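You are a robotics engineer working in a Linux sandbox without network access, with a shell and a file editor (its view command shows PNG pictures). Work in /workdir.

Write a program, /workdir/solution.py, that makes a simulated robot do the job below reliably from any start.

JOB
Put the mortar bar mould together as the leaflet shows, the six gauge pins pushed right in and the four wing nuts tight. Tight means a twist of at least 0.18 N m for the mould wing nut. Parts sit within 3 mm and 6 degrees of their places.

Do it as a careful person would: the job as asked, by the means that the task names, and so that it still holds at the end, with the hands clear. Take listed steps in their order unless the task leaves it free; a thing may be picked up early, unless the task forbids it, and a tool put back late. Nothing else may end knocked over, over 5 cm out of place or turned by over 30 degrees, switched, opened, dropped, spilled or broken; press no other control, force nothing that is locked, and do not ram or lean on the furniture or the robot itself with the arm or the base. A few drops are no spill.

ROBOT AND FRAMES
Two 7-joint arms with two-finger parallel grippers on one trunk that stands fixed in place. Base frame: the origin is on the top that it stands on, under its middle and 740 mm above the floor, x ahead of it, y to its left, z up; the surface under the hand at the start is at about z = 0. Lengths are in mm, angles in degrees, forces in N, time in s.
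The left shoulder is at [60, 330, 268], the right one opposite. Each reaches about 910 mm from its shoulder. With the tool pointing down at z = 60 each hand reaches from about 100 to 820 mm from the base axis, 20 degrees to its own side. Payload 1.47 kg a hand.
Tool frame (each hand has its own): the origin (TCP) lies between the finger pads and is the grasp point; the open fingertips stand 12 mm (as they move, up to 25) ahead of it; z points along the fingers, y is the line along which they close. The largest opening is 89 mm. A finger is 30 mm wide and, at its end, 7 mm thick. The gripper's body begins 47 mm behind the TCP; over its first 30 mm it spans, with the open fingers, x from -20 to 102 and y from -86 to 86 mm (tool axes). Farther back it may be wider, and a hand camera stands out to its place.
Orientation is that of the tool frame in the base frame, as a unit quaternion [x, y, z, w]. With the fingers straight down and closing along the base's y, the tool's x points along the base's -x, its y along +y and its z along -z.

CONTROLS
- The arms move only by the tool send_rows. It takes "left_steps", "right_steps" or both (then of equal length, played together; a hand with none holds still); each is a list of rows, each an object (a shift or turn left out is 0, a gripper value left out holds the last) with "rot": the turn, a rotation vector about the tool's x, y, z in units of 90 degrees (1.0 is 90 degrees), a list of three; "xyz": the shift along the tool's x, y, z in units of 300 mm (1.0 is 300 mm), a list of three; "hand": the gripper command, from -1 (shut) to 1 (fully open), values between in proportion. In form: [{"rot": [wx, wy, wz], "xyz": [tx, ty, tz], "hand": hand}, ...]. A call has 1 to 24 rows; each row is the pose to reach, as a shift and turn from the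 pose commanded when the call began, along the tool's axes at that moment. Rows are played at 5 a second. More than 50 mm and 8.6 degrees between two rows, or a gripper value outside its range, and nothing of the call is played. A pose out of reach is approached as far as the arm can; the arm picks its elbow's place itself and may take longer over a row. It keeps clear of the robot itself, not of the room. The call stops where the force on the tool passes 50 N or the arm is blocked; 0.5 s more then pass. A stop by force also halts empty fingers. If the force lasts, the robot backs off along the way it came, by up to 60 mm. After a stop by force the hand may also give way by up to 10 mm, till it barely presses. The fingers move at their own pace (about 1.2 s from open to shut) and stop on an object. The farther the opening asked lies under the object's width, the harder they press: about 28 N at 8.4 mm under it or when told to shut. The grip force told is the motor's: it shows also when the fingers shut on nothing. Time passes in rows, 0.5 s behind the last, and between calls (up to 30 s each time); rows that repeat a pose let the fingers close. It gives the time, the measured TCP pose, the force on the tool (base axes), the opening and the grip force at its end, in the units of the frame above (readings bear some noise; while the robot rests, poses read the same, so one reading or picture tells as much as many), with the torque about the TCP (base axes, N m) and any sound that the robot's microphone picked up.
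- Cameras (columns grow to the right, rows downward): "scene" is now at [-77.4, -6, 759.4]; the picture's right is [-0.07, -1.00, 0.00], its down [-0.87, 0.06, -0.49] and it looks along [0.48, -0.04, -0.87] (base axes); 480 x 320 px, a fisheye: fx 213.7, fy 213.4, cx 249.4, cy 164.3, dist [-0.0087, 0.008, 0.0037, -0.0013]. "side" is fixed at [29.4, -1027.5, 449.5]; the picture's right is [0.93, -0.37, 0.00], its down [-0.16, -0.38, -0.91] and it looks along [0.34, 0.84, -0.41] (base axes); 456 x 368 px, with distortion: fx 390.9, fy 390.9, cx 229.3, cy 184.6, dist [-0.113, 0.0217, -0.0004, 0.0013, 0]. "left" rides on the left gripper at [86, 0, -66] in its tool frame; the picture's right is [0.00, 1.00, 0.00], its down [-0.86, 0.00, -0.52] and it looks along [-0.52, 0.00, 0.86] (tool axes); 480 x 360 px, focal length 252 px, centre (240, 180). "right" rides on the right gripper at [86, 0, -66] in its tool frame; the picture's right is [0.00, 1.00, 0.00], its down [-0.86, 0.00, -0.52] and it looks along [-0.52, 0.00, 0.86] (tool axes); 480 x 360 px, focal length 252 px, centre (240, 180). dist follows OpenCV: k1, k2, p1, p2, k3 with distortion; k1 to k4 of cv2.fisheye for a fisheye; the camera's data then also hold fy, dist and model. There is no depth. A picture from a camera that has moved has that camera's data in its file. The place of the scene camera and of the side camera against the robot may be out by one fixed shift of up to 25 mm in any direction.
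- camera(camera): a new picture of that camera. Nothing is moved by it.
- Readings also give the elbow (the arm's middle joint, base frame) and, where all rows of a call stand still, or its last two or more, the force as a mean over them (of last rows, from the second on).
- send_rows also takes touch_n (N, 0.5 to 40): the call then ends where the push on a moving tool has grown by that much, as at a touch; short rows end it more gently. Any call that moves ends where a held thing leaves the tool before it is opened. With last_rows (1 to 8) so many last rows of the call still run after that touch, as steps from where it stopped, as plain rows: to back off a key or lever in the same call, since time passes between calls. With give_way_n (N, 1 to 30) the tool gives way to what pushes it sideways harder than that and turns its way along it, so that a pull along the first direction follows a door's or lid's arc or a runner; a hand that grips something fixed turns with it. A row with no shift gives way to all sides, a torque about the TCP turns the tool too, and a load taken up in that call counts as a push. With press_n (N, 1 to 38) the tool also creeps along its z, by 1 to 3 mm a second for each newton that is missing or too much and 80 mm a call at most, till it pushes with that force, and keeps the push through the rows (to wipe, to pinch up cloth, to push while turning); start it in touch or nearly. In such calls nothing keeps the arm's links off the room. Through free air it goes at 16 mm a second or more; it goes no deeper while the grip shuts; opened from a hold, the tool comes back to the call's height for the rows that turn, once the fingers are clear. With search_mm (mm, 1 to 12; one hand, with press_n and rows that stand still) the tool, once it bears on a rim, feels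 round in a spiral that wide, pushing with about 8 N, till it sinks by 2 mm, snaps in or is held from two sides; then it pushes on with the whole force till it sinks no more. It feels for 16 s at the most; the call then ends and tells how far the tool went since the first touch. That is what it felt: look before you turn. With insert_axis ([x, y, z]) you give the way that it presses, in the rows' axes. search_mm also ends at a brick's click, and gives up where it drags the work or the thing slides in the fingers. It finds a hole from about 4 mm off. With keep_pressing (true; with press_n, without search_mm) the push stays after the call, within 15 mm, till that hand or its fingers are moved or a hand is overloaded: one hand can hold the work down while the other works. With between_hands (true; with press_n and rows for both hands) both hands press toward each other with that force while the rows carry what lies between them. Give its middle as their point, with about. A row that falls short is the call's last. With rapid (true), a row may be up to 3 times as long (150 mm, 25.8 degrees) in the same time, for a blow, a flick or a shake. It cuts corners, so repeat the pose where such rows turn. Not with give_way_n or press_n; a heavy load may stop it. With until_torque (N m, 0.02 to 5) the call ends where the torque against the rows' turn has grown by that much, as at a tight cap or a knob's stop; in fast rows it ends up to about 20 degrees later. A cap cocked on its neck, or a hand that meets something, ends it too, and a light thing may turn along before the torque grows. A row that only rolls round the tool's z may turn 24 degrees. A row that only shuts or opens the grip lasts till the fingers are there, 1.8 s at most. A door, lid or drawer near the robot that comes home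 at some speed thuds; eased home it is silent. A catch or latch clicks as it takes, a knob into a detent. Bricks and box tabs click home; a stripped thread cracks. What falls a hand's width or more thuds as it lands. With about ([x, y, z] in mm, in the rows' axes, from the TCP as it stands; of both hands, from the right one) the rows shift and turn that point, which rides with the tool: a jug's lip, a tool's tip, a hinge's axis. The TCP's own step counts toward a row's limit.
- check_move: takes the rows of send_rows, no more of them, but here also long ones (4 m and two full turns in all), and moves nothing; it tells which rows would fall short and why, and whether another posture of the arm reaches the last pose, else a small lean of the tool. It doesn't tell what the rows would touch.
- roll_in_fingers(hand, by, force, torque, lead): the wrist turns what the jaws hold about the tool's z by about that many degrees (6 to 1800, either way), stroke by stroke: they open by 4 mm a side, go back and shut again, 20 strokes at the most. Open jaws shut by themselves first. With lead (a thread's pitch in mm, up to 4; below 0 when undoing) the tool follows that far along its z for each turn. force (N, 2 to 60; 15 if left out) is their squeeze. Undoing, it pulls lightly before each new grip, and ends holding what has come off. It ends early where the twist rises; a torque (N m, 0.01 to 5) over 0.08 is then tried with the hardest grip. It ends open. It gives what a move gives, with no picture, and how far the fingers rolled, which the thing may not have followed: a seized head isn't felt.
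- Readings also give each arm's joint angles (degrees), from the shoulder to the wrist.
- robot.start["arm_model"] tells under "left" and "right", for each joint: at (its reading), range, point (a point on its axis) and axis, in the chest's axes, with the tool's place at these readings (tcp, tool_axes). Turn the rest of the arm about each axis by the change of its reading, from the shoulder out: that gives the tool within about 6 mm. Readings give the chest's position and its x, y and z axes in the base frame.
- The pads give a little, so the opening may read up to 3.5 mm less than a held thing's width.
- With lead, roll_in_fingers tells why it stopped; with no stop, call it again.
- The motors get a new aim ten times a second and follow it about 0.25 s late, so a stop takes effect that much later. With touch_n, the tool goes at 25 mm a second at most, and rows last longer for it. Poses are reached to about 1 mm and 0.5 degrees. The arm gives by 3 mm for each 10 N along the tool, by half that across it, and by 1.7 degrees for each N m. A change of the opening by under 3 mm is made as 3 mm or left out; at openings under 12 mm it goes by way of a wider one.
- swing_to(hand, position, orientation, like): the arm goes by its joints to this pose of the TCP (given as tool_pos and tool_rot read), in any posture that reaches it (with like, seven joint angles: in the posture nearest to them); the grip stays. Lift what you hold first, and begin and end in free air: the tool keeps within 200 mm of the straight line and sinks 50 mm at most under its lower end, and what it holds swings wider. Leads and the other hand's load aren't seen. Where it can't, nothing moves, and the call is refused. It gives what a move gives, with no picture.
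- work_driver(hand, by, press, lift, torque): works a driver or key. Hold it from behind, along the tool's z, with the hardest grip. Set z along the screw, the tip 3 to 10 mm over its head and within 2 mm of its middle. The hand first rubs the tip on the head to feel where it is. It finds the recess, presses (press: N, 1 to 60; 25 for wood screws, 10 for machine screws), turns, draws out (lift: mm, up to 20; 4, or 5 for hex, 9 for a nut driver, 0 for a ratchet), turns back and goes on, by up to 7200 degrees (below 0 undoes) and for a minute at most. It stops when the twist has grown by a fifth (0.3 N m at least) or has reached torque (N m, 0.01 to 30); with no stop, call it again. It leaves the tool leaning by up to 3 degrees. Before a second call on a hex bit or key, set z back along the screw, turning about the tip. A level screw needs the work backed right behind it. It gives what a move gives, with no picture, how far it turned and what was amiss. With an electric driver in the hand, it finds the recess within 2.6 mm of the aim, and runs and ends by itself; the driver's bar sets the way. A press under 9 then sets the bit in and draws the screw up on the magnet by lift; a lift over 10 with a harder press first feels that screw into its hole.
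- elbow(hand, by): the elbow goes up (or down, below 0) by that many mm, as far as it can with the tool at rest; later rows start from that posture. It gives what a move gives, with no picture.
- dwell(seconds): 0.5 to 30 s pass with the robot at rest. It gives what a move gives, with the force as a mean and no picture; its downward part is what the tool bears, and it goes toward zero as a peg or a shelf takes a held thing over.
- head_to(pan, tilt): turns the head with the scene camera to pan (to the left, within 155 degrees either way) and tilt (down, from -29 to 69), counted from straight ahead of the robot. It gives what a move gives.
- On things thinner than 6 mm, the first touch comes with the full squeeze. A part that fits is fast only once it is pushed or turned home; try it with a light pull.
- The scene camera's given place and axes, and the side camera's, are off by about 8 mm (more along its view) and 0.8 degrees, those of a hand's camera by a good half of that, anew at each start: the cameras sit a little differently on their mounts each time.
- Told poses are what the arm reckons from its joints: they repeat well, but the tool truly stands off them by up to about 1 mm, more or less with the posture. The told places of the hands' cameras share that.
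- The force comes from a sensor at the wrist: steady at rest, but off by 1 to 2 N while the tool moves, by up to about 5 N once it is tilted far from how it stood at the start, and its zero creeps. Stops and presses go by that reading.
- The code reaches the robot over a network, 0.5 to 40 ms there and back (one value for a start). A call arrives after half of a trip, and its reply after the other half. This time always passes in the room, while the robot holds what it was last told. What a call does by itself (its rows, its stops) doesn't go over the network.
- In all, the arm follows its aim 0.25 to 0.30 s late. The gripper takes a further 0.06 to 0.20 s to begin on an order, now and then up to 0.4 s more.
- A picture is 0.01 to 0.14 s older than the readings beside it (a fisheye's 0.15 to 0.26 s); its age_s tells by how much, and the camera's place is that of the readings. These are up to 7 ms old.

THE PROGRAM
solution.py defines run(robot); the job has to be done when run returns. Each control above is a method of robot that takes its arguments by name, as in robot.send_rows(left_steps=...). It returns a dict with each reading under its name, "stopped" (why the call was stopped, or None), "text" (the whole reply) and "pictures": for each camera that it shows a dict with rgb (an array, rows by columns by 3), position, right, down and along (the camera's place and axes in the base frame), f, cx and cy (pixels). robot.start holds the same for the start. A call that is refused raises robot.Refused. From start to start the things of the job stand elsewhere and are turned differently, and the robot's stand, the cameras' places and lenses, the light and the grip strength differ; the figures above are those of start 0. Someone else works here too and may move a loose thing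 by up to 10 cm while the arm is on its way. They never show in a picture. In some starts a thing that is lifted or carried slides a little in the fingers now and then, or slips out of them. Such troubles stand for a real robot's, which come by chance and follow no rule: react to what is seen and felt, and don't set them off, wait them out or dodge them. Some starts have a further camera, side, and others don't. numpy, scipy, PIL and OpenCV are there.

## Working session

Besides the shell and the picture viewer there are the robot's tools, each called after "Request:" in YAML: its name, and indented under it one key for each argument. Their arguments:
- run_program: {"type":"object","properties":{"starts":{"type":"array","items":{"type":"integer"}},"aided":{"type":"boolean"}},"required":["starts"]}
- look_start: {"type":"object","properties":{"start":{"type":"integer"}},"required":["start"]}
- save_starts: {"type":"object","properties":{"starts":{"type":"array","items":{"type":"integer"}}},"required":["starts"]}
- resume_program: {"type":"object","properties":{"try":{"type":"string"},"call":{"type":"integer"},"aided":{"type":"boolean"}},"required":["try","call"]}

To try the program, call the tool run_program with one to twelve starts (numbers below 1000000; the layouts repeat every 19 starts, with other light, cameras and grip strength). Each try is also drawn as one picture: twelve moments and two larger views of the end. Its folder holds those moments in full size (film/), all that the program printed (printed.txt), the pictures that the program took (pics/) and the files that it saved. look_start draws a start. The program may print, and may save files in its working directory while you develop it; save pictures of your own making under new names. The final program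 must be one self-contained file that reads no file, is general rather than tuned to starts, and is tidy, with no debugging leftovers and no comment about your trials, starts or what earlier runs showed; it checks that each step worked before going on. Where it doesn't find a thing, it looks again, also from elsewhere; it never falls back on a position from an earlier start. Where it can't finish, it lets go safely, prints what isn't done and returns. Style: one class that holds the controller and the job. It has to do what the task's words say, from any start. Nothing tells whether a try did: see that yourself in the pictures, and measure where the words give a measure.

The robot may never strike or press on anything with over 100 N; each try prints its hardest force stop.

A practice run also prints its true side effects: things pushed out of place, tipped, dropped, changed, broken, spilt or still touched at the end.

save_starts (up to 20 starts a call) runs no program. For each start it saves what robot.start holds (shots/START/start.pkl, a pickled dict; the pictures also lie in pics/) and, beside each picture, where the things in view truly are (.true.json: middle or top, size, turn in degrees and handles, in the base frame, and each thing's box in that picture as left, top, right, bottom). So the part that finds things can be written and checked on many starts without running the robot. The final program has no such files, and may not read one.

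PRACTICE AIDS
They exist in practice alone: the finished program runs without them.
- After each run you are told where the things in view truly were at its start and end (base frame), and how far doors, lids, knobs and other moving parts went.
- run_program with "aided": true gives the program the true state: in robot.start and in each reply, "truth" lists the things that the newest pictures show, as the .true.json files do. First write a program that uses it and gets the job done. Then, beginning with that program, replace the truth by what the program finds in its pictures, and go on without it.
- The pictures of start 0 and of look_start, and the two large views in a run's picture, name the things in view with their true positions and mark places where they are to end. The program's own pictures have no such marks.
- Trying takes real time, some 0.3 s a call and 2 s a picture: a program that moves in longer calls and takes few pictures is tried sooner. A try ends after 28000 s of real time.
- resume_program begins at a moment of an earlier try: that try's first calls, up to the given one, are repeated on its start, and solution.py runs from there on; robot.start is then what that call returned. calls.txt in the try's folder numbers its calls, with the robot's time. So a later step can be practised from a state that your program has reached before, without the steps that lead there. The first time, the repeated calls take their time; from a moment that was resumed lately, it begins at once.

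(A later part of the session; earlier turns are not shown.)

```bash
cd /workdir/dev; cat d_arm.py e_parts.py g_holds.py
```

```text
# ---------------------------------------------------------------- the arm: kinematics and bulk

def arm_from(model, chest):
    axes, points = carry(frame(axes=chest[:3, :3]), model['axis']), carry(chest, model['point'])
    cross = np.array([np.cross(np.eye(3), a) for a in unit(axes)])
    tool = chest @ frame(model['tcp'], Rotation.from_matrix(np.array(model['tool_axes']).T).as_matrix())
    arm = Bag(at=np.array(model['at'], float), limits=np.array(model['range'], float), axes=unit(axes),
              points=points, cross=cross, tool=tool, roll=np.sign(axes[6] @ tool[:3, 2]))
    # Spheres (link, middle, radius), laid out on the arm as it stands with all joints at 0.
    zero = link_frames(arm, np.zeros((1, 7)))[0]
    at_zero = np.array([carry(zero[i], points[i]) for i in range(7)])
    shoulder, elbow, wrist = at_zero[1], at_zero[3], at_zero[5]
    out = np.array([0.0, np.sign(shoulder[1]), 0.0])
    spheres = [(0, shoulder, 52), (1, shoulder - 68 * out, 50), (1, shoulder - 65 * out + 100 * UP, 50),
               (1, shoulder + 140 * UP, 50), (2, shoulder + 220 * UP, 50), (2, elbow, 52),
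               (3, elbow + 62 * out, 50), (3, elbow + 62 * out + (-77, 0, 75), 50),
               (3, wrist - 215 * UP, 50), (4, wrist - 140 * UP, 46), (4, wrist - 70 * UP + 45 * out, 42),
               (4, wrist + 48 * out, 42), (5, wrist, 42)]
    arm.link = np.array([s[0] for s in spheres])
    arm.middles = np.array([carry(inv(zero[s[0]]), s[1]) for s in spheres])
    arm.radii = np.array([s[2] for s in spheres], float)
    return arm


def link_frames(arm, joints):
    """How each link has moved from the model's posture, for many postures at once."""
    angle = np.radians(joints - arm.at)[..., None, None]
    spin = np.eye(3) + np.sin(angle) * arm.cross + (1 - np.cos(angle)) * (arm.cross @ arm.cross)
    links = np.zeros(joints.shape + (4, 4))
    links[..., :3, :3] = spin
    links[..., :3, 3] = arm.points - (spin @ arm.points[..., None])[..., 0]
    links[..., 3, 3] = 1
    for i in range(1, 7):
        links[:, i] = links[:, i - 1] @ links[:, i]
    return links


def tool_frames(arm, joints):
    return link_frames(arm, joints)[:, 6] @ arm.tool


def link_spheres(arm, joints):
    links = link_frames(arm, joints)[:, arm.link]
    return (links[..., :3, :3] @ arm.middles[..., None])[..., 0] + links[..., :3, 3]



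def solve(arm, goals, joints, rounds):
    """Newton steps toward the tool frames, with the third joint held; also tells which postures got there."""
    joints = np.array(joints, float)
    for _ in range(rounds):
        links = link_frames(arm, joints)
        tools = links[:, 6] @ arm.tool
        axes = (links[..., :3, :3] @ arm.axes[..., None])[..., 0]
        points = (links[..., :3, :3] @ arm.points[..., None])[..., 0] + links[..., :3, 3]
        jacobian = np.concatenate([np.cross(axes, tools[:, None, :3, 3] - points), 250 * axes], axis=2)
        jacobian[:, 2] = 0
        twist = np.cross(tools[:, :3, :3], goals[:, :3, :3], axis=1).sum(axis=2) / 2
        miss = np.concatenate([goals[:, :3, 3] - tools[:, :3, 3], 250 * twist], axis=1)
        step = np.linalg.solve(jacobian @ np.swapaxes(jacobian, 1, 2) + 30 * np.eye(7), jacobian @ miss[..., None])
        joints += np.degrees(step[..., 0]) / np.maximum(np.abs(step).max(axis=1) / 0.45, 1)
    return joints, (np.linalg.norm(miss, axis=1) < 0.5) & (np.sum(tools[:, :3, :3] * goals[:, :3, :3], (1, 2)) > 2.9)


def postures(arm, goals):
    """For each tool frame, postures with the elbow swung out by different amounts, and which of them are real."""
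    way = goals[:, :3, 3] - 247 * goals[:, :3, 2] - arm.points[0]
    azimuth = np.arctan2(way[:, 1], way[:, 0])
    lean = np.arctan2(goals[:, 0, 2] * np.cos(azimuth) + goals[:, 1, 2] * np.sin(azimuth), -goals[:, 2, 2])
    out, up = np.hypot(way[:, 0], way[:, 1]) - 76 * np.cos(lean), way[:, 2] - 76 * np.sin(lean)
    bend = np.arccos(np.clip((out ** 2 + up ** 2 - 298 ** 2 - 351 ** 2) / (2 * 298 * 351), -0.99, 0.97))
    joints = np.zeros((len(goals), 7))
    joints[:, 0] = np.degrees(azimuth) * arm.axes[0, 2]
    joints[:, 1] = np.degrees(np.arctan2(out, up) - np.arctan2(351 * np.sin(bend), 298 + 351 * np.cos(bend))) - 10
    joints[:, 3] = np.degrees(bend) + 23
    joints[:, 5] = 180 - np.degrees(lean) - joints[:, 1] - joints[:, 3]
    rest = np.swapaxes(tool_frames(arm, joints)[:, :3, :3], 1, 2) @ goals[:, :3, :3]
    joints[:, 6] = np.degrees(np.arctan2(rest[:, 1, 0] - rest[:, 0, 1], rest[:, 0, 0] + rest[:, 1, 1])) * arm.roll
    found = [solve(arm, goals, joints, 9)]
    for sign in (1, -1):
        joints = found[0][0].copy()
        for swivel in (22, 45, 70):
            joints[:, 2] = sign * swivel
            found.append(solve(arm, goals, joints, 6))
            joints = found[-1][0].copy()
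    return wrap(np.stack([f[0] for f in found], axis=1)), np.stack([f[1] for f in found], axis=1)


def strain(arm, joints):
    """How awkward postures are: near a joint's end, a straight elbow or wrist, or swung far out."""
    room = np.minimum(joints - arm.limits[:, 0], arm.limits[:, 1] - joints)
    room[..., 3] = np.minimum(room[..., 3], joints[..., 3] - 30)
    room[..., 5] = np.minimum(room[..., 5], np.abs(joints[..., 5]) - 6)
    cost = (np.maximum(30 - room, 0) ** 2).sum(axis=-1) / 200 + (joints[..., 2] / 60) ** 2
    return np.where(room.min(axis=-1) > 5, cost, np.inf)


def grown(solids, margin):
    return [planes - (0, 0, 0, margin) for planes in solids]


def clearance(middles, radii, solids):
    """For each row of spheres, the least distance to any of the convex solids."""
    starts = np.cumsum([0] + [len(planes) for planes in solids[:-1]])
    planes = np.vstack(solids).astype(np.float32)
    heights = middles.astype(np.float32) @ planes[:, :3].T + planes[:, 3]
    return (np.maximum.reduceat(heights, starts, axis=-1).min(axis=-1) - radii).min(axis=-1)


def sphere_gap(middles, radii, others, other_radii):
    apart = np.linalg.norm(middles[..., :, None, :] - others[..., None, :, :], axis=-1)
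    return (apart - radii[:, None] - other_radii).min(axis=(-1, -2))


def carry_all(frames, points):
    return np.asarray(points, float) @ np.swapaxes(frames[..., :3, :3], -1, -2) + frames[..., None, :3, 3]
# ---------------------------------------------------------------- the parts
# base: origin under its middle, end plates run along y.  bars: origin under the middle, x along them,
# a plate's grooves face +y.  pin: origin on its axis at the head's shoulder, x to the tip.
# nut: origin under the hub, z along the thread, x along the wings.

BASE_TOP, BAR_HEIGHT, STUD_TOP = 12.0, 40.0, 65.0
MOULD_TOP = BASE_TOP + BAR_HEIGHT
STUDS = [(x, y) for x in (-86.0, 86.0) for y in (-91.0, 91.0)]
GROOVES = (-75.0, -25.0, 25.0, 75.0)
PIN_HOLES = (-50.0, 0.0, 50.0)
HALF = {'plate': (100.0, 6.0), 'wall': (82.5, 5.0)}
COUNT = {'plate': 2, 'wall': 4, 'pin': 6, 'nut': 4}
PIN_LYING = shift(z=7)
NUT_LYING = shift(y=10.5, z=6) @ turn(x=90)
PLACES = {
    'plate': [flat(-86, 0, -90, BASE_TOP), flat(86, 0, 90, BASE_TOP)],
    'wall': [flat(0, y, 0, BASE_TOP) for y in GROOVES],
    'pin': [flat(x, y, 180 * (x > 0), BASE_TOP + 20) for x in (-92, 92) for y in PIN_HOLES],
    'nut': [flat(x, y, 0, MOULD_TOP) for x, y in STUDS],
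}


def block(x0, x1, y0, y1, z0, z1):
    return prism_solid(rect(x0, x1, y0, y1), z0, z1)


def base_shape():
    slab = rect(-101.7, 101.7, -107.7, 107.7)
    rods = [((x, y, BASE_TOP + 3), (x, y, STUD_TOP - 2), 2.9) for x, y in STUDS]
    body = shape(prism_lines(slab, 0.4, BASE_TOP - 0.4), [prism_solid(slab, 0.4, BASE_TOP - 0.4)], rods, step=4.0)
    body.solids += [prism_solid(ngon(2.9, 6) + stud, BASE_TOP, STUD_TOP) for stud in STUDS]
    return body


def plate_shape():
    cuts = [x + side * 5.4 for x in GROOVES for side in (-1, 1)]
    outline = [(-99.9, -5.95), (99.9, -5.95), (99.9, 5.95)]
    for x in GROOVES[::-1]:
        outline += [(x + 5.4, 5.95), (x + 5.4, 3), (x - 5.4, 3), (x - 5.4, 5.95)]
    lines = prism_lines(np.array(outline + [(-99.9, 5.95)]), 0.1, 39.9)
    ends = [-99.9] + cuts + [99.9]
    solids = [block(-99.9, 99.9, -5.95, 3, 0.1, 39.9)]
    solids += [block(a, b, -5.95, 5.95, 0.1, 39.9) for a, b in zip(ends[::2], ends[1::2])]
    for x in (-91, 91):
        lines += loop(lift(ngon(3.5, 14) + (x, 0), 39.9))
    for x, y in itertools.product(PIN_HOLES, (-5.95, 5.95)):
        lines += loop(lift(ngon(3.1, 14), 0, shift(x, y, 20) @ turn(x=90)))
    return shape(lines, solids, step=2.5)


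def wall_shape():
    outline = rect(-82.4, 82.4, -4.9, 4.9)
    return shape(prism_lines(outline, 0.1, 39.9), [prism_solid(outline, 0.1, 39.9)], step=2.0)


def pin_shape():
    along = turn(y=90)
    head, shaft = ngon(8.0, 6, 30), ngon(3.0, 8)
    body = shape(prism_lines(head, -16, 0, along) + loop(lift(ngon(1.8, 8), 23.8, along)),
                 [prism_solid(head, -16, 0, along), prism_solid(ngon(2.9, 8), 0, 22, along)],
                 [((1, 0, 0), (21, 0, 0), 2.95)], step=1.2)
    body.brass = [np.vstack([lift(head, z, along) for z in (-16, 0)])]
    body.steel = [np.vstack([lift(shaft, z, along) for z in (0, 23)])]
    return body


def nut_shape():
    wing = np.array([(5.3, 2), (8, 2), (17.4, 11), (18, 17), (16.4, 20.2), (13, 21), (10.4, 19), (5.3, 11)])
    hub = ngon(6.0, 18)
    sides = [turn(x=90), turn(z=180) @ turn(x=90)]
    lines = loop(lift(hub, 0)) + loop(lift(hub, 11)) + loop(lift(ngon(3.0, 12), 11))
    for side, z in itertools.product(sides, (-1.5, 1.5)):
        lines += loop(lift(wing, z, side))[:-1]
    body = shape(lines, [prism_solid(hub, 0, 11)] + [prism_solid(wing, -1.5, 1.5, side) for side in sides],
                 [((0, 0, 0.5), (0, 0, 10.5), 6.0)], step=1.2)
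    body.brass = [np.vstack([lift(hub, z) for z in (0, 11)])]
    body.brass += [np.vstack([lift(wing, z, side) for z in (-1.5, 1.5)]) for side in sides]
    body.steel = []
    return body


SHAPES = {'base': base_shape(), 'plate': plate_shape(), 'wall': wall_shape(), 'pin': pin_shape(), 'nut': nut_shape()}
BOXES = {'plate': (-100, 100, -6, 6, 0, 40), 'wall': (-82.5, 82.5, -5, 5, 0, 40),
         'pin': (-16, 24, -8, 8, -7, 7), 'nut': (-18, 18, -6, 6, 0, 21)}


def middle(kind, pose):
    return carry(pose, np.reshape(BOXES[kind], (3, 2)).mean(axis=1))


def box_solid(box, pose):
    return block(*box) @ inv(pose)


def joined(bodies):
    """One shape made of (shape, frame) pairs."""
    return Bag(points=np.vstack([carry(t, b.points) for b, t in bodies]), step=4.0,
               tangents=np.vstack([b.tangents @ t[:3, :3].T for b, t in bodies]),
               owner=np.concatenate([b.owner for b, _ in bodies]),
               solids=[planes for b, t in bodies for planes in placed_solids(b, t)],
               rods=[(carry(t, p), carry(t, q), r) for b, t in bodies for p, q, r in b.rods])


# The workplace, in the frame of the leaflet's foot: the leaflet leans in front of the bench's back wall.
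LEAFLET_FACE = turn(y=-60)
LEAFLET_SIDE = np.array([(-3.0, 0), (200, 0), (200, 268), (150, 268)])
LEAFLET_SHEET = shape(loop(lift(rect(0, 300, -210, 210), 0, LEAFLET_FACE)), step=4.0)
BENCH = rect(-600, 190, -630, 630)
BENCH_TOP = np.array([[0.0, 0, 1, 0]])
WALLS = [np.array([[-1.0, 0, 0, 190]]), np.array([[0.0, 1, 0, 680]])]


# ---------------------------------------------------------------- the gripper, and the robot's fixed parts

CAMERA_MOUNT = shift(86.1, 0, -65.5) @ turn(y=-31.12) @ turn(z=90)
SHOULDERS = {'left': np.array([60.0, 330.0]), 'right': np.array([60.0, -330.0])}
PEDESTALS = {hand: [prism_solid(ngon(52, 8) + xy, 0, 215), prism_solid(ngon(68, 8) + xy, 0, 12),
                    block(xy[0] - 100, xy[0], xy[1] - 25, xy[1] + 25, 0, 50)] for hand, xy in SHOULDERS.items()}
POLE = [prism_solid(ngon(54, 8), 0, 82), block(-95, 82, -26, 26, 78, 116),
        prism_solid(ngon(27, 8), 0, 760, shift(-5, 0, 100) @ turn(y=-15))]
STAND = [np.vstack([lift(ngon(radius, 12) + xy, z) for z in (0, top)])
         for xy in SHOULDERS.values() for radius, top in ((72, 14), (56, 215))]
STAND += [np.vstack([lift(rect(-42, 60, y - 28, y + 28), z) for z in (0, 52)]) for y in (330, -330)]
STAND += [np.vstack([lift(ngon(56, 12), z) for z in (0, 82)]),
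          np.vstack([lift(rect(-95, 84, -28, 28), z) for z in (76, 118)]),
          np.vstack([lift(ngon(30, 12), z, shift(-5, 0, 100) @ turn(y=-15)) for z in (0, 560)])]


def fingertip(width):
    """How far the fingertips stand ahead of the TCP at an opening."""
    return 24.8 - 55 + np.sqrt(55 ** 2 - ((width - 18) / 2) ** 2)


def finger_shape(width):
    """The stretches of the fingers' outline that the hand camera sees clearly."""
    tip, lines = fingertip(width), []
    for s in (1, -1):
        inner, outer = s * width / 2, s * (width / 2 + 6.9)
        lines += [((-11, inner, tip - 0.6), (11, inner, tip - 0.6)),
                  ((-15.1, inner, tip - 36), (-15.1, inner, tip - 6)),
                  ((15.1, outer, tip - 19), (15.1, outer, tip - 4)),
                  ((15.1, inner + s * 3.2, tip - 1.5), (15.1, inner + s * 6.2, tip - 1.5))]
    return shape(lines, step=1.0)


def finger_boxes(width):
    """Boxes (x0, x1, y0, y1, z0, z1) round the pads, their ribs and their hinges."""
    tip, y = fingertip(width), width / 2
    boxes = [(-15.2, 15.2, y, y + 7, tip - 41, tip), (-11, 11, y + 5, y + 14, tip - 48, tip - 19),
             (-17, 19, y + 1, y + 22, tip - 70, tip - 41), (-17, 19, y + 8, y + 45, tip - 90, tip - 56)]
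    return boxes + [(x0, x1, -y1, -y0, z0, z1) for x0, x1, y0, y1, z0, z1 in boxes]


def box_corners(box):
    return np.array(list(itertools.product(box[0:2], box[2:4], box[4:6])), float)


def hand_spheres(width):
    """Rows of (x, y, z, radius) in the tool's frame that fill the gripper and the wrist."""
    tip, y = fingertip(width), width / 2
    half = [(x, y + 3.5, tip - z, 3.5) for x in (-12.2, -4, 4, 12.2) for z in (3, 12, 22, 33)]
    half += [(0, y + 7, tip - 26, 7), (-6, y + 10, tip - 50, 12), (6, y + 10, tip - 50, 12),
             (0, y + 26, tip - 68, 17), (0, 30, -70, 23), (0, 16, -110, 37)]
    spheres = half + [(x, -v, z, r) for x, v, z, r in half]
    spheres += [(0, 0, -68, 23), (86, 0, -68, 19), (60, 0, -90, 12), (-40, 0, -84, 20), (-40, 0, -106, 20)]
    return np.array(spheres + [(0, 0, z, 42) for z in (-155, -200, -245)], float)


def load_spheres(kind, grip):
    """The same for a part that is held at grip (its frame in the tool's frame)."""
    if kind in HALF:
        length, radius = HALF[kind]
        rows = [(x, 0, z, radius) for x in np.linspace(radius - length, length - radius, 9) for z in (radius, 34)]
    elif kind == 'pin':
        rows = [(-8, 0, 0, 7), (8, 0, 0, 3), (21, 0, 0, 3)]
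    else:
        rows = [(0, 0, 6, 6), (-14, 0, 16, 4), (14, 0, 16, 4)]
    rows = np.array(rows, float)
    return np.column_stack([carry(grip, rows[:, :3]), rows[:, 3]])



def overlap(a, b):
    """Whether two sightings are of the same spot, so that only one of them can be right."""
    for one, other in ((a, b), (b, a)):
        inside = carry(inv(one.pose), middle(other.kind, other.pose))
        box = np.reshape(BOXES[one.kind], (3, 2))
        if np.all((inside > box[:, 0] - 14) & (inside < box[:, 1] + 14)):
            return True
    return False


# ---------------------------------------------------------------- ways to take hold of the parts

def hold(rest, point, yaw, pitch, pad, width, opening, cost, final=True):
    """A grip (the part's frame in the tool's frame) that puts a spot of the pads on a point of the resting part."""
    tool = shift(*point) @ turn(z=yaw) @ DOWN @ turn(y=pitch) @ shift(-pad[0], 0, -pad[1])
    return Bag(grip=inv(tool) @ rest, pad=pad, pitch=pitch, width=width, opening=opening, cost=cost, final=final)


def low_pad(pitch, depth, width):
    """The spot (x, z) well inside a pitched pad that lies depth above the pad's lowest corner."""
    sin, cos = abs(np.sin(np.radians(pitch))), np.cos(np.radians(pitch))
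    inward = min(depth / (1.6 * sin + 0.25 * cos), 15.0) if pitch else 15.0
    return np.sign(pitch) * (inward - 15), fingertip(width) - (depth - inward * sin) / cos


def bar_holds(width):
    """Over the middle, where a bar hangs level; with the camera dipped it sees the bar's near end best."""
    ways = [(-12, 0), (0, 0.7), (15, 1.2), (30, 1.4), (45, 2.2)]
    return [hold(np.eye(4), (0, 0, 26), yaw, pitch, (0, 13), width, opening, cost + extra)
            for yaw in (0, 180) for pitch, cost in ways for opening, extra in ((36, 0), (24, 1))]


def drag_holds(kind):
    """Near either end of a bar: good for sliding it along the bench only."""
    length, half = HALF[kind]
    return [hold(np.eye(4), (share * length, 0, 30), yaw, pitch, (0, 13), 2 * half, 28, abs(pitch) / 30)
            for share in (-0.92, -0.6, 0.6, 0.92) for yaw in (0, 180) for pitch in (0, 12, -12, 25)]


def pin_holds():
    """By the head; a hold that is to push the pin home leaves the shoulder free."""
    ways = [(-17.5, 180, 0, 0), (-17.5, 0, 0, 0.7), (-14.5, 180, 15, 1.5), (-14.5, 0, -15, 2)]
    holds = [hold(PIN_LYING, (x, 0, 7), yaw, pitch, low_pad(pitch, 5.2, 16), 16, opening, cost + extra)
             for x, yaw, pitch, cost in ways for opening, extra in ((32, 0), (24, 1))]
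    return holds + [hold(PIN_LYING, (-8, 0, 7), yaw, pitch, low_pad(pitch, 6, 16), 16, 32, 1 + abs(pitch) / 30, False)
                    for yaw in (0, 180) for pitch in (0, 20, -20, 40)]


def lying_nut_holds():
    """By the wing tips, so that pitching the tool stands the nut up; the others only serve to move it."""
    ways = [(-90, 0, 0), (-90, -12, 0.2), (-90, -24, 0.5), (-90, -35, 0.9), (90, 25, 2), (90, 35, 2), (90, 45, 2)]
    holds = [hold(NUT_LYING, (0, -4, 6), yaw, pitch, low_pad(pitch, 5.2, 36), 36, 50, cost) for yaw, pitch, cost in ways]
    holds += [hold(NUT_LYING, (0, -4, 6), yaw, pitch, low_pad(pitch, 5.2, 36), 36, 50, 1 + abs(pitch) / 30, False)
              for yaw, pitch in ((90, 0), (90, 12), (90, -20), (-90, 12), (-90, 25), (-90, 40))]
    return holds + [hold(NUT_LYING, (0, 0, 6), yaw, pitch, low_pad(pitch, 5.2, 21), 21, 34, 2 + pitch / 10, False)
                    for yaw in (0, 180) for pitch in (0, 8)]


def nut_holds():
    """By the hub, or else by the wing tips."""
    holds = [hold(np.eye(4), (0, 0, 6), yaw, pitch, low_pad(pitch, 4.5 if pitch else 2.8, 12), 12, 30, abs(pitch) / 20)
             for yaw in (0, 180) for pitch in (0, 20, -20, 40)]
    return holds + [hold(np.eye(4), (0, 0, 14.5), yaw, pitch, low_pad(pitch, 10, 36), 36, 50, 1.5 + pitch / 20)
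                    for yaw in (90, -90) for pitch in (0, 20)]


HOLDS = {'plate': bar_holds(12), 'wall': bar_holds(10), 'pin': pin_holds(), 'nut': nut_holds(),
         'lying nut': lying_nut_holds()}
RESTS = {'plate': np.eye(4), 'wall': np.eye(4), 'pin': PIN_LYING, 'nut': np.eye(4), 'lying nut': NUT_LYING}
SPINS = {'plate': (0,), 'wall': (0, 180), 'pin': (0,), 'nut': range(0, 360, 15)}
HOVER = shift(z=100)
LOOSE_FIT = (1, 0.05, 0.3, 0.02, 0.5, 0.05)
THREAD_START = 6.0
PIN_OUT = shift(x=-27)


def stance(part):
    return 'lying nut' if part.kind == 'nut' and abs(part.pose[2, 2]) < 0.5 else part.kind


def approach(kind, seat, grip):
    """The tool's poses on the way that brings a held part from above to its seat."""
    if kind == 'pin':
        return [seat @ step @ inv(grip) for step in (shift(20, 0, 72), shift(z=32) @ PIN_OUT, PIN_OUT, np.eye(4))]
    if kind == 'nut':
        return descent(shift(z=THREAD_START) @ seat @ inv(grip))
    # From a little aside and toward the camera, the bar doesn't hide what it has to go onto.
    aside = shift(30 * np.sign(grip[0, 0]), 24, 76)
    return [seat @ step @ inv(grip) for step in (aside, shift(z=60), np.eye(4))]


def descent(tool):
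    return [HOVER @ tool, shift(z=45) @ tool, tool]
```

```bash
cd /workdir/dev; cat h_main.py
```

```text
# ---------------------------------------------------------------- the controller and the job

HANDS = ('left', 'right')
WIDE = 88.0
TRAVEL_FLOOR = 72.0
REST = np.array([0.0, -15, 0, 55, 0, 100, 0])


class Mishap(Exception):
    """A step went wrong; the job looks again and tries once more."""


class Assembler:
    def __init__(self, robot):
        self.robot, self.now, self.hand = robot, robot.start, HANDS[0]
        chest = frame(self.now['chest position'], np.array(self.now['chest axes']).T)
        self.arms = {hand: arm_from(robot.start['arm_model'][hand], chest) for hand in HANDS}
        self.skew = {hand: np.eye(4) for hand in HANDS}
        self.aims = {hand: self.tool(hand) for hand in HANDS}
        self.mounts = {hand: np.eye(4) for hand in HANDS}
        self.loads = {hand: None for hand in HANDS}
        self.base = self.leaflet = self.cells = None
        self.loose = []
        self.fitted = {kind: set() for kind in COUNT}
        self.plates, self.tight = list(PLACES['plate']), set()
        self.dice = np.random.default_rng(0)

    # ------------------------------------------------------------ readings and plain moves

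    @property
    def aim(self):
        """The pose that the working hand was last told to take."""
        return self.aims[self.hand]

    @property
    def load(self):
        return self.loads[self.hand]

    def reading(self, name, hand=None):
        return np.array(self.now[f'{hand or self.hand}_{name}'], float)

    def tool(self, hand=None):
        """The measured pose, in the frame in which that hand's camera last told its place."""
        axes = Rotation.from_quat(self.reading('tool_rot', hand)).as_matrix()
        return self.skew[hand or self.hand] @ frame(self.reading('tool_pos', hand), axes)

    def play(self, poses, width=None, along=None, **options):
        """Send rows to the working hand; tells why they were stopped, if they were."""
        steps = [inv(self.aim) @ pose for pose in poses]
        rows = [{'xyz': (step[:3, 3] / 300).tolist(), 'rot': (rotvec(step) / 90).tolist()} for step in steps]
        if width is not None:
            rows[0]['hand'] = float(np.clip(width / 44.5 - 1, -1, 1))
        if along is not None:
            options['insert_axis'] = (self.aim[:3, :3].T @ along).tolist()
        self.now = self.robot.send_rows(**{f'{self.hand}_steps': rows}, **options)
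        stopped = self.now['stopped'] or ('out of reach' if 'out of reach' in self.now['text'] else None)
        self.aims[self.hand] = self.tool() if stopped or options.keys() & {'press_n', 'give_way_n'} else poses[-1]
        return stopped

    def glide(self, goal, step=35.0, rest=0, **options):
        """Move in a straight line, by step mm a row, and stand for rest rows."""
        count = int(max(gap(self.aim, goal) / step, swing_angle(self.aim, goal) / 8)) + 1
        poses = [blend(self.aim, goal, (i + 1) / count) for i in range(count)] + [goal] * rest
        for i in range(0, len(poses), 24):
            stopped = self.play(poses[i:i + 24], **options)
            if stopped:
                return stopped
        return None

    def jaws(self, width):
        if width == 0 or abs(width - self.reading('width')) > 3:
            self.play([self.aim], width)
        return float(self.reading('width'))

    # ------------------------------------------------------------ obstacles

    def room(self):
        solids = grown(POLE, 4)
        if self.leaflet is not None:
            leaflet = prism_solid(LEAFLET_SIDE, -214, 214, turn(x=90))
            solids += [planes @ inv(self.leaflet) for planes in grown([leaflet], 4) + WALLS]
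        return solids + [planes for hand in HANDS for planes in PEDESTALS[hand]]

    def mould(self, without=None):
        """Solids for the base and what is on it, but for one (kind, place)."""
        solids = [box_solid((-102, 102, -108, 108, 0, BASE_TOP), self.base)]
        for i, (x, y) in enumerate(STUDS):
            reach, top = (18, 74 if i in self.tight else 80) if i in self.fitted['nut'] else (3, STUD_TOP)
            if without != ('nut', i) and (without is None or without[0] != 'plate'):
                solids.append(box_solid((x - reach, x + reach, y - reach, y + reach, MOULD_TOP * (reach > 3), top), self.base))
        for kind in ('plate', 'wall', 'pin'):
            solids += [box_solid(BOXES[kind], self.base @ PLACES[kind][i])
                       for i in self.fitted[kind] if without != (kind, i)]
        return solids

    def clutter(self, without=None):
        return [box_solid(BOXES[part.kind], part.pose) for part in self.loose if part is not without]

    @staticmethod
    def bulk(width, load=None):
        spheres = hand_spheres(width)
        return spheres if load is None else np.vstack([spheres, load_spheres(load.kind, load.grip)])

    def arm_spheres(self, hand, joints=None):
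        """The whole arm with its load, as it stands or at other joint angles."""
        arm, spheres = self.arms[hand], self.bulk(self.reading('width', hand), self.loads[hand])
        joints = (self.reading('joint angles', hand) if joints is None else joints)[None]
        middles = np.vstack([link_spheres(arm, joints)[0], carry(tool_frames(arm, joints)[0], spheres[:, :3])])
        return np.column_stack([middles, np.concatenate([arm.radii, spheres[:, 3]])])

    def arm_room(self, hand, joints, spheres, solids, other):
        """How far the arm's links keep from the solids, and all of it from itself and from the other arm."""
        arm = self.arms[hand]
        links, tool = link_spheres(arm, joints), carry_all(tool_frames(arm, joints), spheres[:, :3])
        upper, stout = arm.link <= 2, spheres[:, 3] >= 5
        everything = np.concatenate([links, tool[:, stout]], axis=1)
        radii = np.concatenate([arm.radii, spheres[stout, 3]])
        return np.min([clearance(links[:, 2:], arm.radii[2:], solids + [BENCH_TOP]) - 8,
                       sphere_gap(tool, spheres[:, 3], links[:, upper], arm.radii[upper]) - 12,
                       sphere_gap(everything, radii, other[:, :3], other[:, 3]) - 10], axis=0)

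    # ------------------------------------------------------------ planning

    def stations(self, hand, chains, spheres, solids, other=None):
        """For chains of tool poses, each passed in straight lines: a cost, and the joints at its first pose."""
        chains = np.asarray(chains)
        costs, starts = np.full(len(chains), np.inf), np.zeros((len(chains), 7))
        arm, room = self.arms[hand], self.room()
        other = self.arm_spheres(HANDS[hand == 'left'], REST) if other is None else other
        middles = carry_all(chains, spheres[:, :3])
        space = clearance(middles, spheres[:, 3], solids + room).min(axis=1)
        good = (space > 0.5) & ((middles[..., 2] - spheres[:, 3]).min(axis=(1, 2)) > -1)
        good &= clearance(middles[:, 0], spheres[:, 3], room) > 5
        good &= np.linalg.norm(carry_all(chains[:, -1], [(0, 0, -247)])[:, 0] - arm.points[0], axis=1) < 730
        good = np.flatnonzero(good)
        if len(good) == 0:
            return costs, starts
        joints, real = postures(arm, chains[good, -1])
        owner, joints = np.repeat(good, real.shape[1])[real.ravel()], joints[real]
        cost = np.maximum(10 - space[owner], 0) / 8
        for i in reversed(range(chains.shape[1])):
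            joints, real = solve(arm, chains[owner, i], joints, 1 if i == chains.shape[1] - 1 else 5)
            cost = cost + np.where(real, strain(arm, joints), np.inf) / chains.shape[1]
            owner, joints, cost = (a[np.isfinite(cost)] for a in (owner, joints, cost))
            if len(owner) == 0:
                return costs, starts
            left = self.arm_room(hand, joints, spheres, solids + room, other)
            cost = cost + np.where(left > 5, np.maximum(45 - left, 0) / 30, np.inf) / chains.shape[1]
        for k in np.argsort(-cost):
            costs[owner[k]], starts[owner[k]] = cost[k], joints[k]
        return costs, starts

    def route(self, goal):
        """Postures from here to the goal, such that the joints can go evenly from each to the next."""
        arm, start = self.arms[self.hand], self.reading('joint angles')
        spheres = self.bulk(self.reading('width'), self.load)
        solids = self.room() + grown([BENCH_TOP], TRAVEL_FLOOR)
        other = self.arm_spheres(HANDS[self.hand == 'left'])

        def space(joints):
            tool = clearance(carry_all(tool_frames(arm, joints), spheres[:, :3]), spheres[:, 3], solids)
            return np.minimum(tool, self.arm_room(self.hand, joints, spheres, solids, other))

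        def clear(a, b):
            shares = np.linspace(0, 1, int(np.abs((b - a) * (1, 1, 1, 1, 0.6, 0.6, 0.3)).max() / 2.5) + 3)
            joints = a + np.outer(shares, b - a)
            left = space(joints)
            away = np.abs(joints[:, None, :6] - (start[:6], goal[:6])).max(axis=2)
            return bool(np.all(left > np.minimum((ends - 3 + away).min(axis=1), 20)))

        ends = space(np.array([start, goal]))
        if clear(start, goal):
            return [goal]
        trees = [[[start]], [[goal]]]
        for attempt in range(8):
            vias = start + self.dice.uniform(-0.1, 1.1, (400, 7)) * (goal - start)
            vias[::4], vias[1::4] = start, goal
            vias[:, :6] += self.dice.normal(size=(400, 6)) * self.dice.uniform(3, 30 + 5 * attempt, (400, 1))
            vias = vias[np.isfinite(strain(arm, vias))]
            vias = sorted(vias[space(vias) > 25], key=lambda v: np.linalg.norm(v - start) + np.linalg.norm(v - goal))
            for via in vias[::1 + attempt % 3][:60]:
                ways = []
                for tree in trees:
                    near = sorted(tree[1:], key=lambda way: np.linalg.norm(way[-1] - via))
                    ways.append(next((way for way in tree[:1] + near[:2] if clear(way[-1], via)), None))
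                    if ways[-1] is not None:
                        tree.append(ways[-1] + [via])
                if ways[0] is not None and ways[1] is not None:
                    return ways[0][1:] + [via] + ways[1][::-1]
        raise Mishap('no free way for the arm')

    def travel(self, joints, pose=None):
        """Swing the working arm to a posture, in stretches over which the tool keeps near a straight line."""
        arm = self.arms[self.hand]
        pending = self.route(joints)
        while pending:
            start, goal = self.reading('joint angles'), pending[0]
            path = tool_frames(arm, start + np.outer(np.linspace(0, 1, 15), goal - start))[:, :3, 3]
            bow = np.linalg.norm(path - np.linspace(path[0], path[-1], 15), axis=1).max()
            if bow > 110 or path[:, 2].min() < min(path[0, 2], path[-1, 2]) - 30:
                pending.insert(0, (start + goal) / 2)
                continue
            target = tool_frames(arm, goal[None])[0] if pose is None or len(pending) > 1 else pose
            try:
                self.now = self.robot.swing_to(hand=self.hand, position=target[:3, 3].tolist(), like=goal.tolist(),
                                               orientation=Rotation.from_matrix(target[:3, :3]).as_quat().tolist())
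            except self.robot.Refused as refusal:
                raise Mishap(f'swing refused: {refusal}') from None
            self.skew[self.hand] = np.eye(4)
            self.aims[self.hand] = self.tool() if self.now['stopped'] else target
            if self.now['stopped']:
                raise Mishap(f'swing {self.now["stopped"]}')
            pending.pop(0)

    def park(self):
        joints = self.reading('joint angles')
        if np.abs(joints - REST)[:6].max() > 12:
            self.travel(np.append(REST[:6], np.clip(joints[6], -90, 90)))

    def use(self, hand):
        if hand != self.hand:
            self.park()
            self.hand = hand

    def effort(self, hand, joints):
        """A cost for getting that hand to these postures."""
        return np.abs(joints - self.reading('joint angles', hand)).max(axis=-1) / 300 + 0.5 * (hand != self.hand)

    # ------------------------------------------------------------ looking

    def look(self):
        """A picture from the working hand, with the robot masked out."""
        picture = self.robot.camera(camera=self.hand)['pictures'][self.hand]
        view = make_view(picture, self.mounts[self.hand])
        view.width = float(self.reading('width'))
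        drift = view.tool @ inv(self.tool())
        self.skew[self.hand], self.aims[self.hand] = drift @ self.skew[self.hand], view.tool
        self.mask(view)
        return view

    def mask(self, view):
        view.free[:] = 1
        for box in finger_boxes(view.width):
            cover(view, carry(view.tool, box_corners(np.add(box, (-1, 1) * 3))))
        cover_spheres(view, self.arm_spheres(HANDS[self.hand == 'left']) + (0, 0, 0, 10))
        cover_spheres(view, self.arm_spheres(self.hand)[:6] + (0, 0, 0, 10))
        for corners in STAND:
            cover(view, corners)

    def mask_bench(self, view):
        """Mark where the picture shows the bench top, and take its colour."""
        view.open = np.zeros_like(view.free)
        cover(view, np.vstack([lift(BENCH, z, self.leaflet) for z in (0, 30)]), view.open, 1.0)
        cover(view, np.vstack([lift(LEAFLET_SIDE, z, self.leaflet @ turn(x=90)) for z in (-216, 216)]), view.open)
        cover(view, carry(self.base, box_corners((-103, 103, -109, 109, 0, BASE_TOP))), view.open)
        for kind, places in self.fitted.items():
            for i in places:
                box = (-21, 21, -21, 21, 0, 28) if kind == 'nut' else np.add(BOXES[kind], (-2, 2) * 3)
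                cover(view, carry(self.base @ PLACES[kind][i], box_corners(box)), view.open)
        view.open *= view.free
        view.bench_warm = float(np.median(view.warm[view.open > 0.5])) if view.open.sum() > 2000 else None

    def viewpoints(self, hand, targets, distances, pitches, yaws=range(0, 360, 30)):
        """Tool poses that have a target in the upper middle of the picture, with their costs and joints."""
        poses = np.array([shift(*target) @ turn(z=yaw) @ DOWN @ turn(y=pitch - 22) @ shift(z=-distance)
                          @ turn(y=22) @ shift(*-CAMERA_MOUNT[:3, 3]) for target, distance, pitch, yaw
                          in itertools.product(targets, distances, pitches, yaws)])
        spheres = self.bulk(WIDE, self.loads[hand])
        costs, joints = self.stations(hand, poses[:, None], spheres, grown([BENCH_TOP], TRAVEL_FLOOR + 15))
        return poses, costs, joints

    def look_at(self, target, distances, pitches, liking=lambda pose: 0.0):
        poses, costs, joints = self.viewpoints(self.hand, [target], distances, pitches)
        costs = costs + self.effort(self.hand, joints) + [liking(pose) for pose in poses]
        if not np.isfinite(costs.min()):
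            raise Mishap('no place to look from')
        self.travel(joints[costs.argmin()], poses[costs.argmin()])
        self.play([self.aim])
        return self.look()

    def head_view(self, pan, tilt):
        self.now = self.robot.head_to(pan=float(pan), tilt=float(tilt))
        self.now = self.robot.dwell(seconds=0.5)
        view = make_view(self.robot.camera(camera='scene')['pictures']['scene'])
        for hand in HANDS:
            cover_spheres(view, self.arm_spheres(hand) + (0, 0, 0, 10))
        return view

    def get_bearings(self):
        """With both arms raised, find the base and the leaflet with the head camera."""
        for hand in HANDS:
            self.hand = hand
            self.park()
        for pan in (0, 45, -45, 90, -90):
            first = self.head_view(pan, 60)
            base = spot_base(first)
            if base is None:
                continue
            second = self.head_view(np.degrees(np.arctan2(base[1, 3], base[0, 3] + 77)), 52)
            leaflet = spot_leaflet([first, second], base)
            if leaflet.match > 0.35:
                self.base, self.leaflet = base, leaflet.pose
                return
        raise Mishap('the base and the leaflet are not to be seen')

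    def calibrate(self):
        """Find how the hand camera sits on its mount, from the fingers and from three views of the bare base."""
        views = []
        for width in (WIDE, 50, 16):
            self.jaws(width)
            turns = [heading(view.tool) for view in views]
            views.append(self.look_at(self.base[:3, 3], (290, 340), (12, 28), lambda pose: sum(
                4 * max(0.0, 1 - abs(wrap(heading(pose) - other)) / 110) for other in turns)))
        rough = guess_camera(views) if np.allclose(self.mounts[self.hand], np.eye(4)) else self.mounts[self.hand]
        fingers = [finger_shape(view.width) for view in views]

        def own(mount):
            return [(view, body, inv(CAMERA_MOUNT @ mount), [], True) for view, body in zip(views, fingers)]

        rough = rough @ nudge(fit(lambda x: own(rough @ nudge(x)), (3, 3, 3, 0.5, 0.5, 0.5), (4, 3, 2, 1.5)).x)
        for view in views:
            view.camera = view.told @ rough
            self.mask(view)
        fits = [found for found in map(self.find_base, views) if found]
        if not fits:
            raise Mishap('the hand camera does not find the base')
        base = max(fits, key=lambda found: found.score * found.count).pose

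        def layout(x):
            mount = rough @ nudge(x[:6])
            return own(mount) + [(view, SHAPES['base'], inv(view.told @ mount) @ base @ flat(*x[6:]), [], False)
                                 for view in views]

        result = fit(layout, (2, 2, 2, 0.6, 0.6, 0.6, 4, 4, 2, 0.7), (7, 5, 3, 2, 1.5, 1.5))
        if result.score < 0.55:
            raise Mishap('the hand camera could not be calibrated')
        self.mounts[self.hand], self.base = rough @ nudge(result.x[:6]), base @ flat(*result.x[6:])
        return result

    def mould_shape(self):
        bodies = [(SHAPES[kind], PLACES[kind][i]) for kind in ('plate', 'wall', 'pin') for i in self.fitted[kind]]
        body = joined([(SHAPES['base'], np.eye(4))] + bodies)
        body.solids += [prism_solid(ngon(19, 8) + STUDS[i], MOULD_TOP, 80) for i in self.fitted['nut']]
        return body

    def find_base(self, view):
        """Find the base anywhere in a picture that shows most of it."""
        rough = spot_base(view, self.base[:3, 3])
        if rough is None:
            return None
        fits = []
        for quarter in range(4):
            pose = rough @ turn(z=90 * quarter)
            if abs(wrap(heading(pose) - heading(self.base))) <= 90:
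                fits.append(fit_level(view, self.mould_shape(), pose, pose[:3, 3], [], (10, 10, 5, 0.5), (9, 6, 4, 3, 2, 1.5)))
        best = max(fits, key=lambda found: found.score)
        return best if best.score > 0.5 else None

    def read_leaflet(self):
        """Pin the leaflet down with the hand camera: parts may lie close to its foot."""
        ahead = self.leaflet[:3, 0]
        view = self.look_at(carry(self.leaflet, (30, 0, 50)), (340, 400), (30, 45),
                            lambda pose: 3 * (1 - unit(pose[:2, 0]) @ ahead[:2]))
        rough = settle_leaflet([view], self.leaflet)
        sheet = fit_level(view, LEAFLET_SHEET, rough.pose, rough.pose[:3, 3], [], (8, 8, 3, 0.5), (8, 5, 3, 2))
        if rough.match > 0.3:
            self.leaflet = sheet.pose if sheet.score > 0.4 else rough.pose
        return rough, sheet

    def take_stock(self, view, around=None):
        """Bring the list of loose parts up to date with a picture."""
        self.mask_bench(view)
        if view.bench_warm is None:
            return []
        blockers = self.mould()
        bars = find_bars(view, blockers, around)
        blockers = blockers + [box_solid(BOXES[bar.kind], bar.pose) for bar in bars]
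        found = [part for part in bars + find_brass(view, blockers, around) if self.on_bench(part)]
        for part in found:
            part.spot, part.misses = middle(part.kind, part.pose), 0
            part.trust = part.merit * part.whole * min(1.0, 300 / np.linalg.norm(part.spot - view.camera[:3, 3])) ** 0.5
            rivals = [old for old in self.loose if overlap(old, part)]
            if all(part.trust > 0.9 * old.trust for old in rivals) and part.trust > 0.35:
                self.loose = [old for old in self.loose if all(old is not rival for rival in rivals)] + [part]
        return found

    def on_bench(self, part, margin=0.0):
        spot = carry(inv(self.leaflet), middle(part.kind, part.pose))[:2]
        return bool(np.all((spot > BENCH[0] + margin) & (spot < BENCH[2] - margin)))

    def missing(self, kind):
        """How many parts of a kind are unaccounted for."""
        return COUNT[kind] - len(self.fitted[kind]) - sum(part.kind == kind for part in self.loose)

    def search(self, enough, limit=14):
        """Look over the bench, each time where the least has been seen, till enough() parts are known."""
        cells = carry(self.leaflet, plane_grid((-590, 190), (-620, 630), 20.0).reshape(-1, 3))
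        under = np.all(np.abs(carry(inv(self.base), cells)[:, :2]) < 110, axis=1)
        behind = np.all(np.abs(carry(inv(self.leaflet), cells)[:, :2] - (100, 0)) < (100, 210), axis=1)
        interest = np.exp(-0.5 * (np.linalg.norm(cells - self.base[:3, 3], axis=1) / 330) ** 2) * ~under * ~behind
        targets = carry(self.leaflet, plane_grid((-520, 100), (-525, 530), 150.0).reshape(-1, 3))
        options = []
        for hand in HANDS:
            poses, costs, joints = self.viewpoints(hand, targets, (340,), (18, 36), range(0, 360, 60))
            for i in np.flatnonzero(costs < 3):
                options.append(Bag(hand=hand, pose=poses[i], cost=costs[i], joints=joints[i],
                                   sight=self.sight(poses[i] @ CAMERA_MOUNT, cells)))
        for _ in range(limit):
            if enough() or not options:
                return
            best = max(options, key=lambda o: interest @ o.sight / (4 + o.cost + 2 * self.effort(o.hand, o.joints)))
            options = [option for option in options if option is not best]
            try:
                self.use(best.hand)
                self.jaws(WIDE)
                self.travel(best.joints, best.pose)
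            except Mishap:
                continue
            view = self.look()
            self.take_stock(view)
            interest = interest * np.where(best.sight & (read(view, view.open, cells)[0] > 0.5), 0.2, 1.0)

    def sight(self, camera, points):
        """Which points a hand camera would show well."""
        x, y, z = carry(inv(camera), points).T
        good = (np.abs(x) < 0.8 * z) & (y > -0.55 * z) & (y < 0.25 * z)
        good &= np.linalg.norm(points[:, :2] - camera[:2, 3], axis=1) < 0.9 * camera[2, 3]
        good[good] = ~hidden(points[good], camera[:3, 3], self.room() + self.mould()[:1], margin=10)
        return good
```

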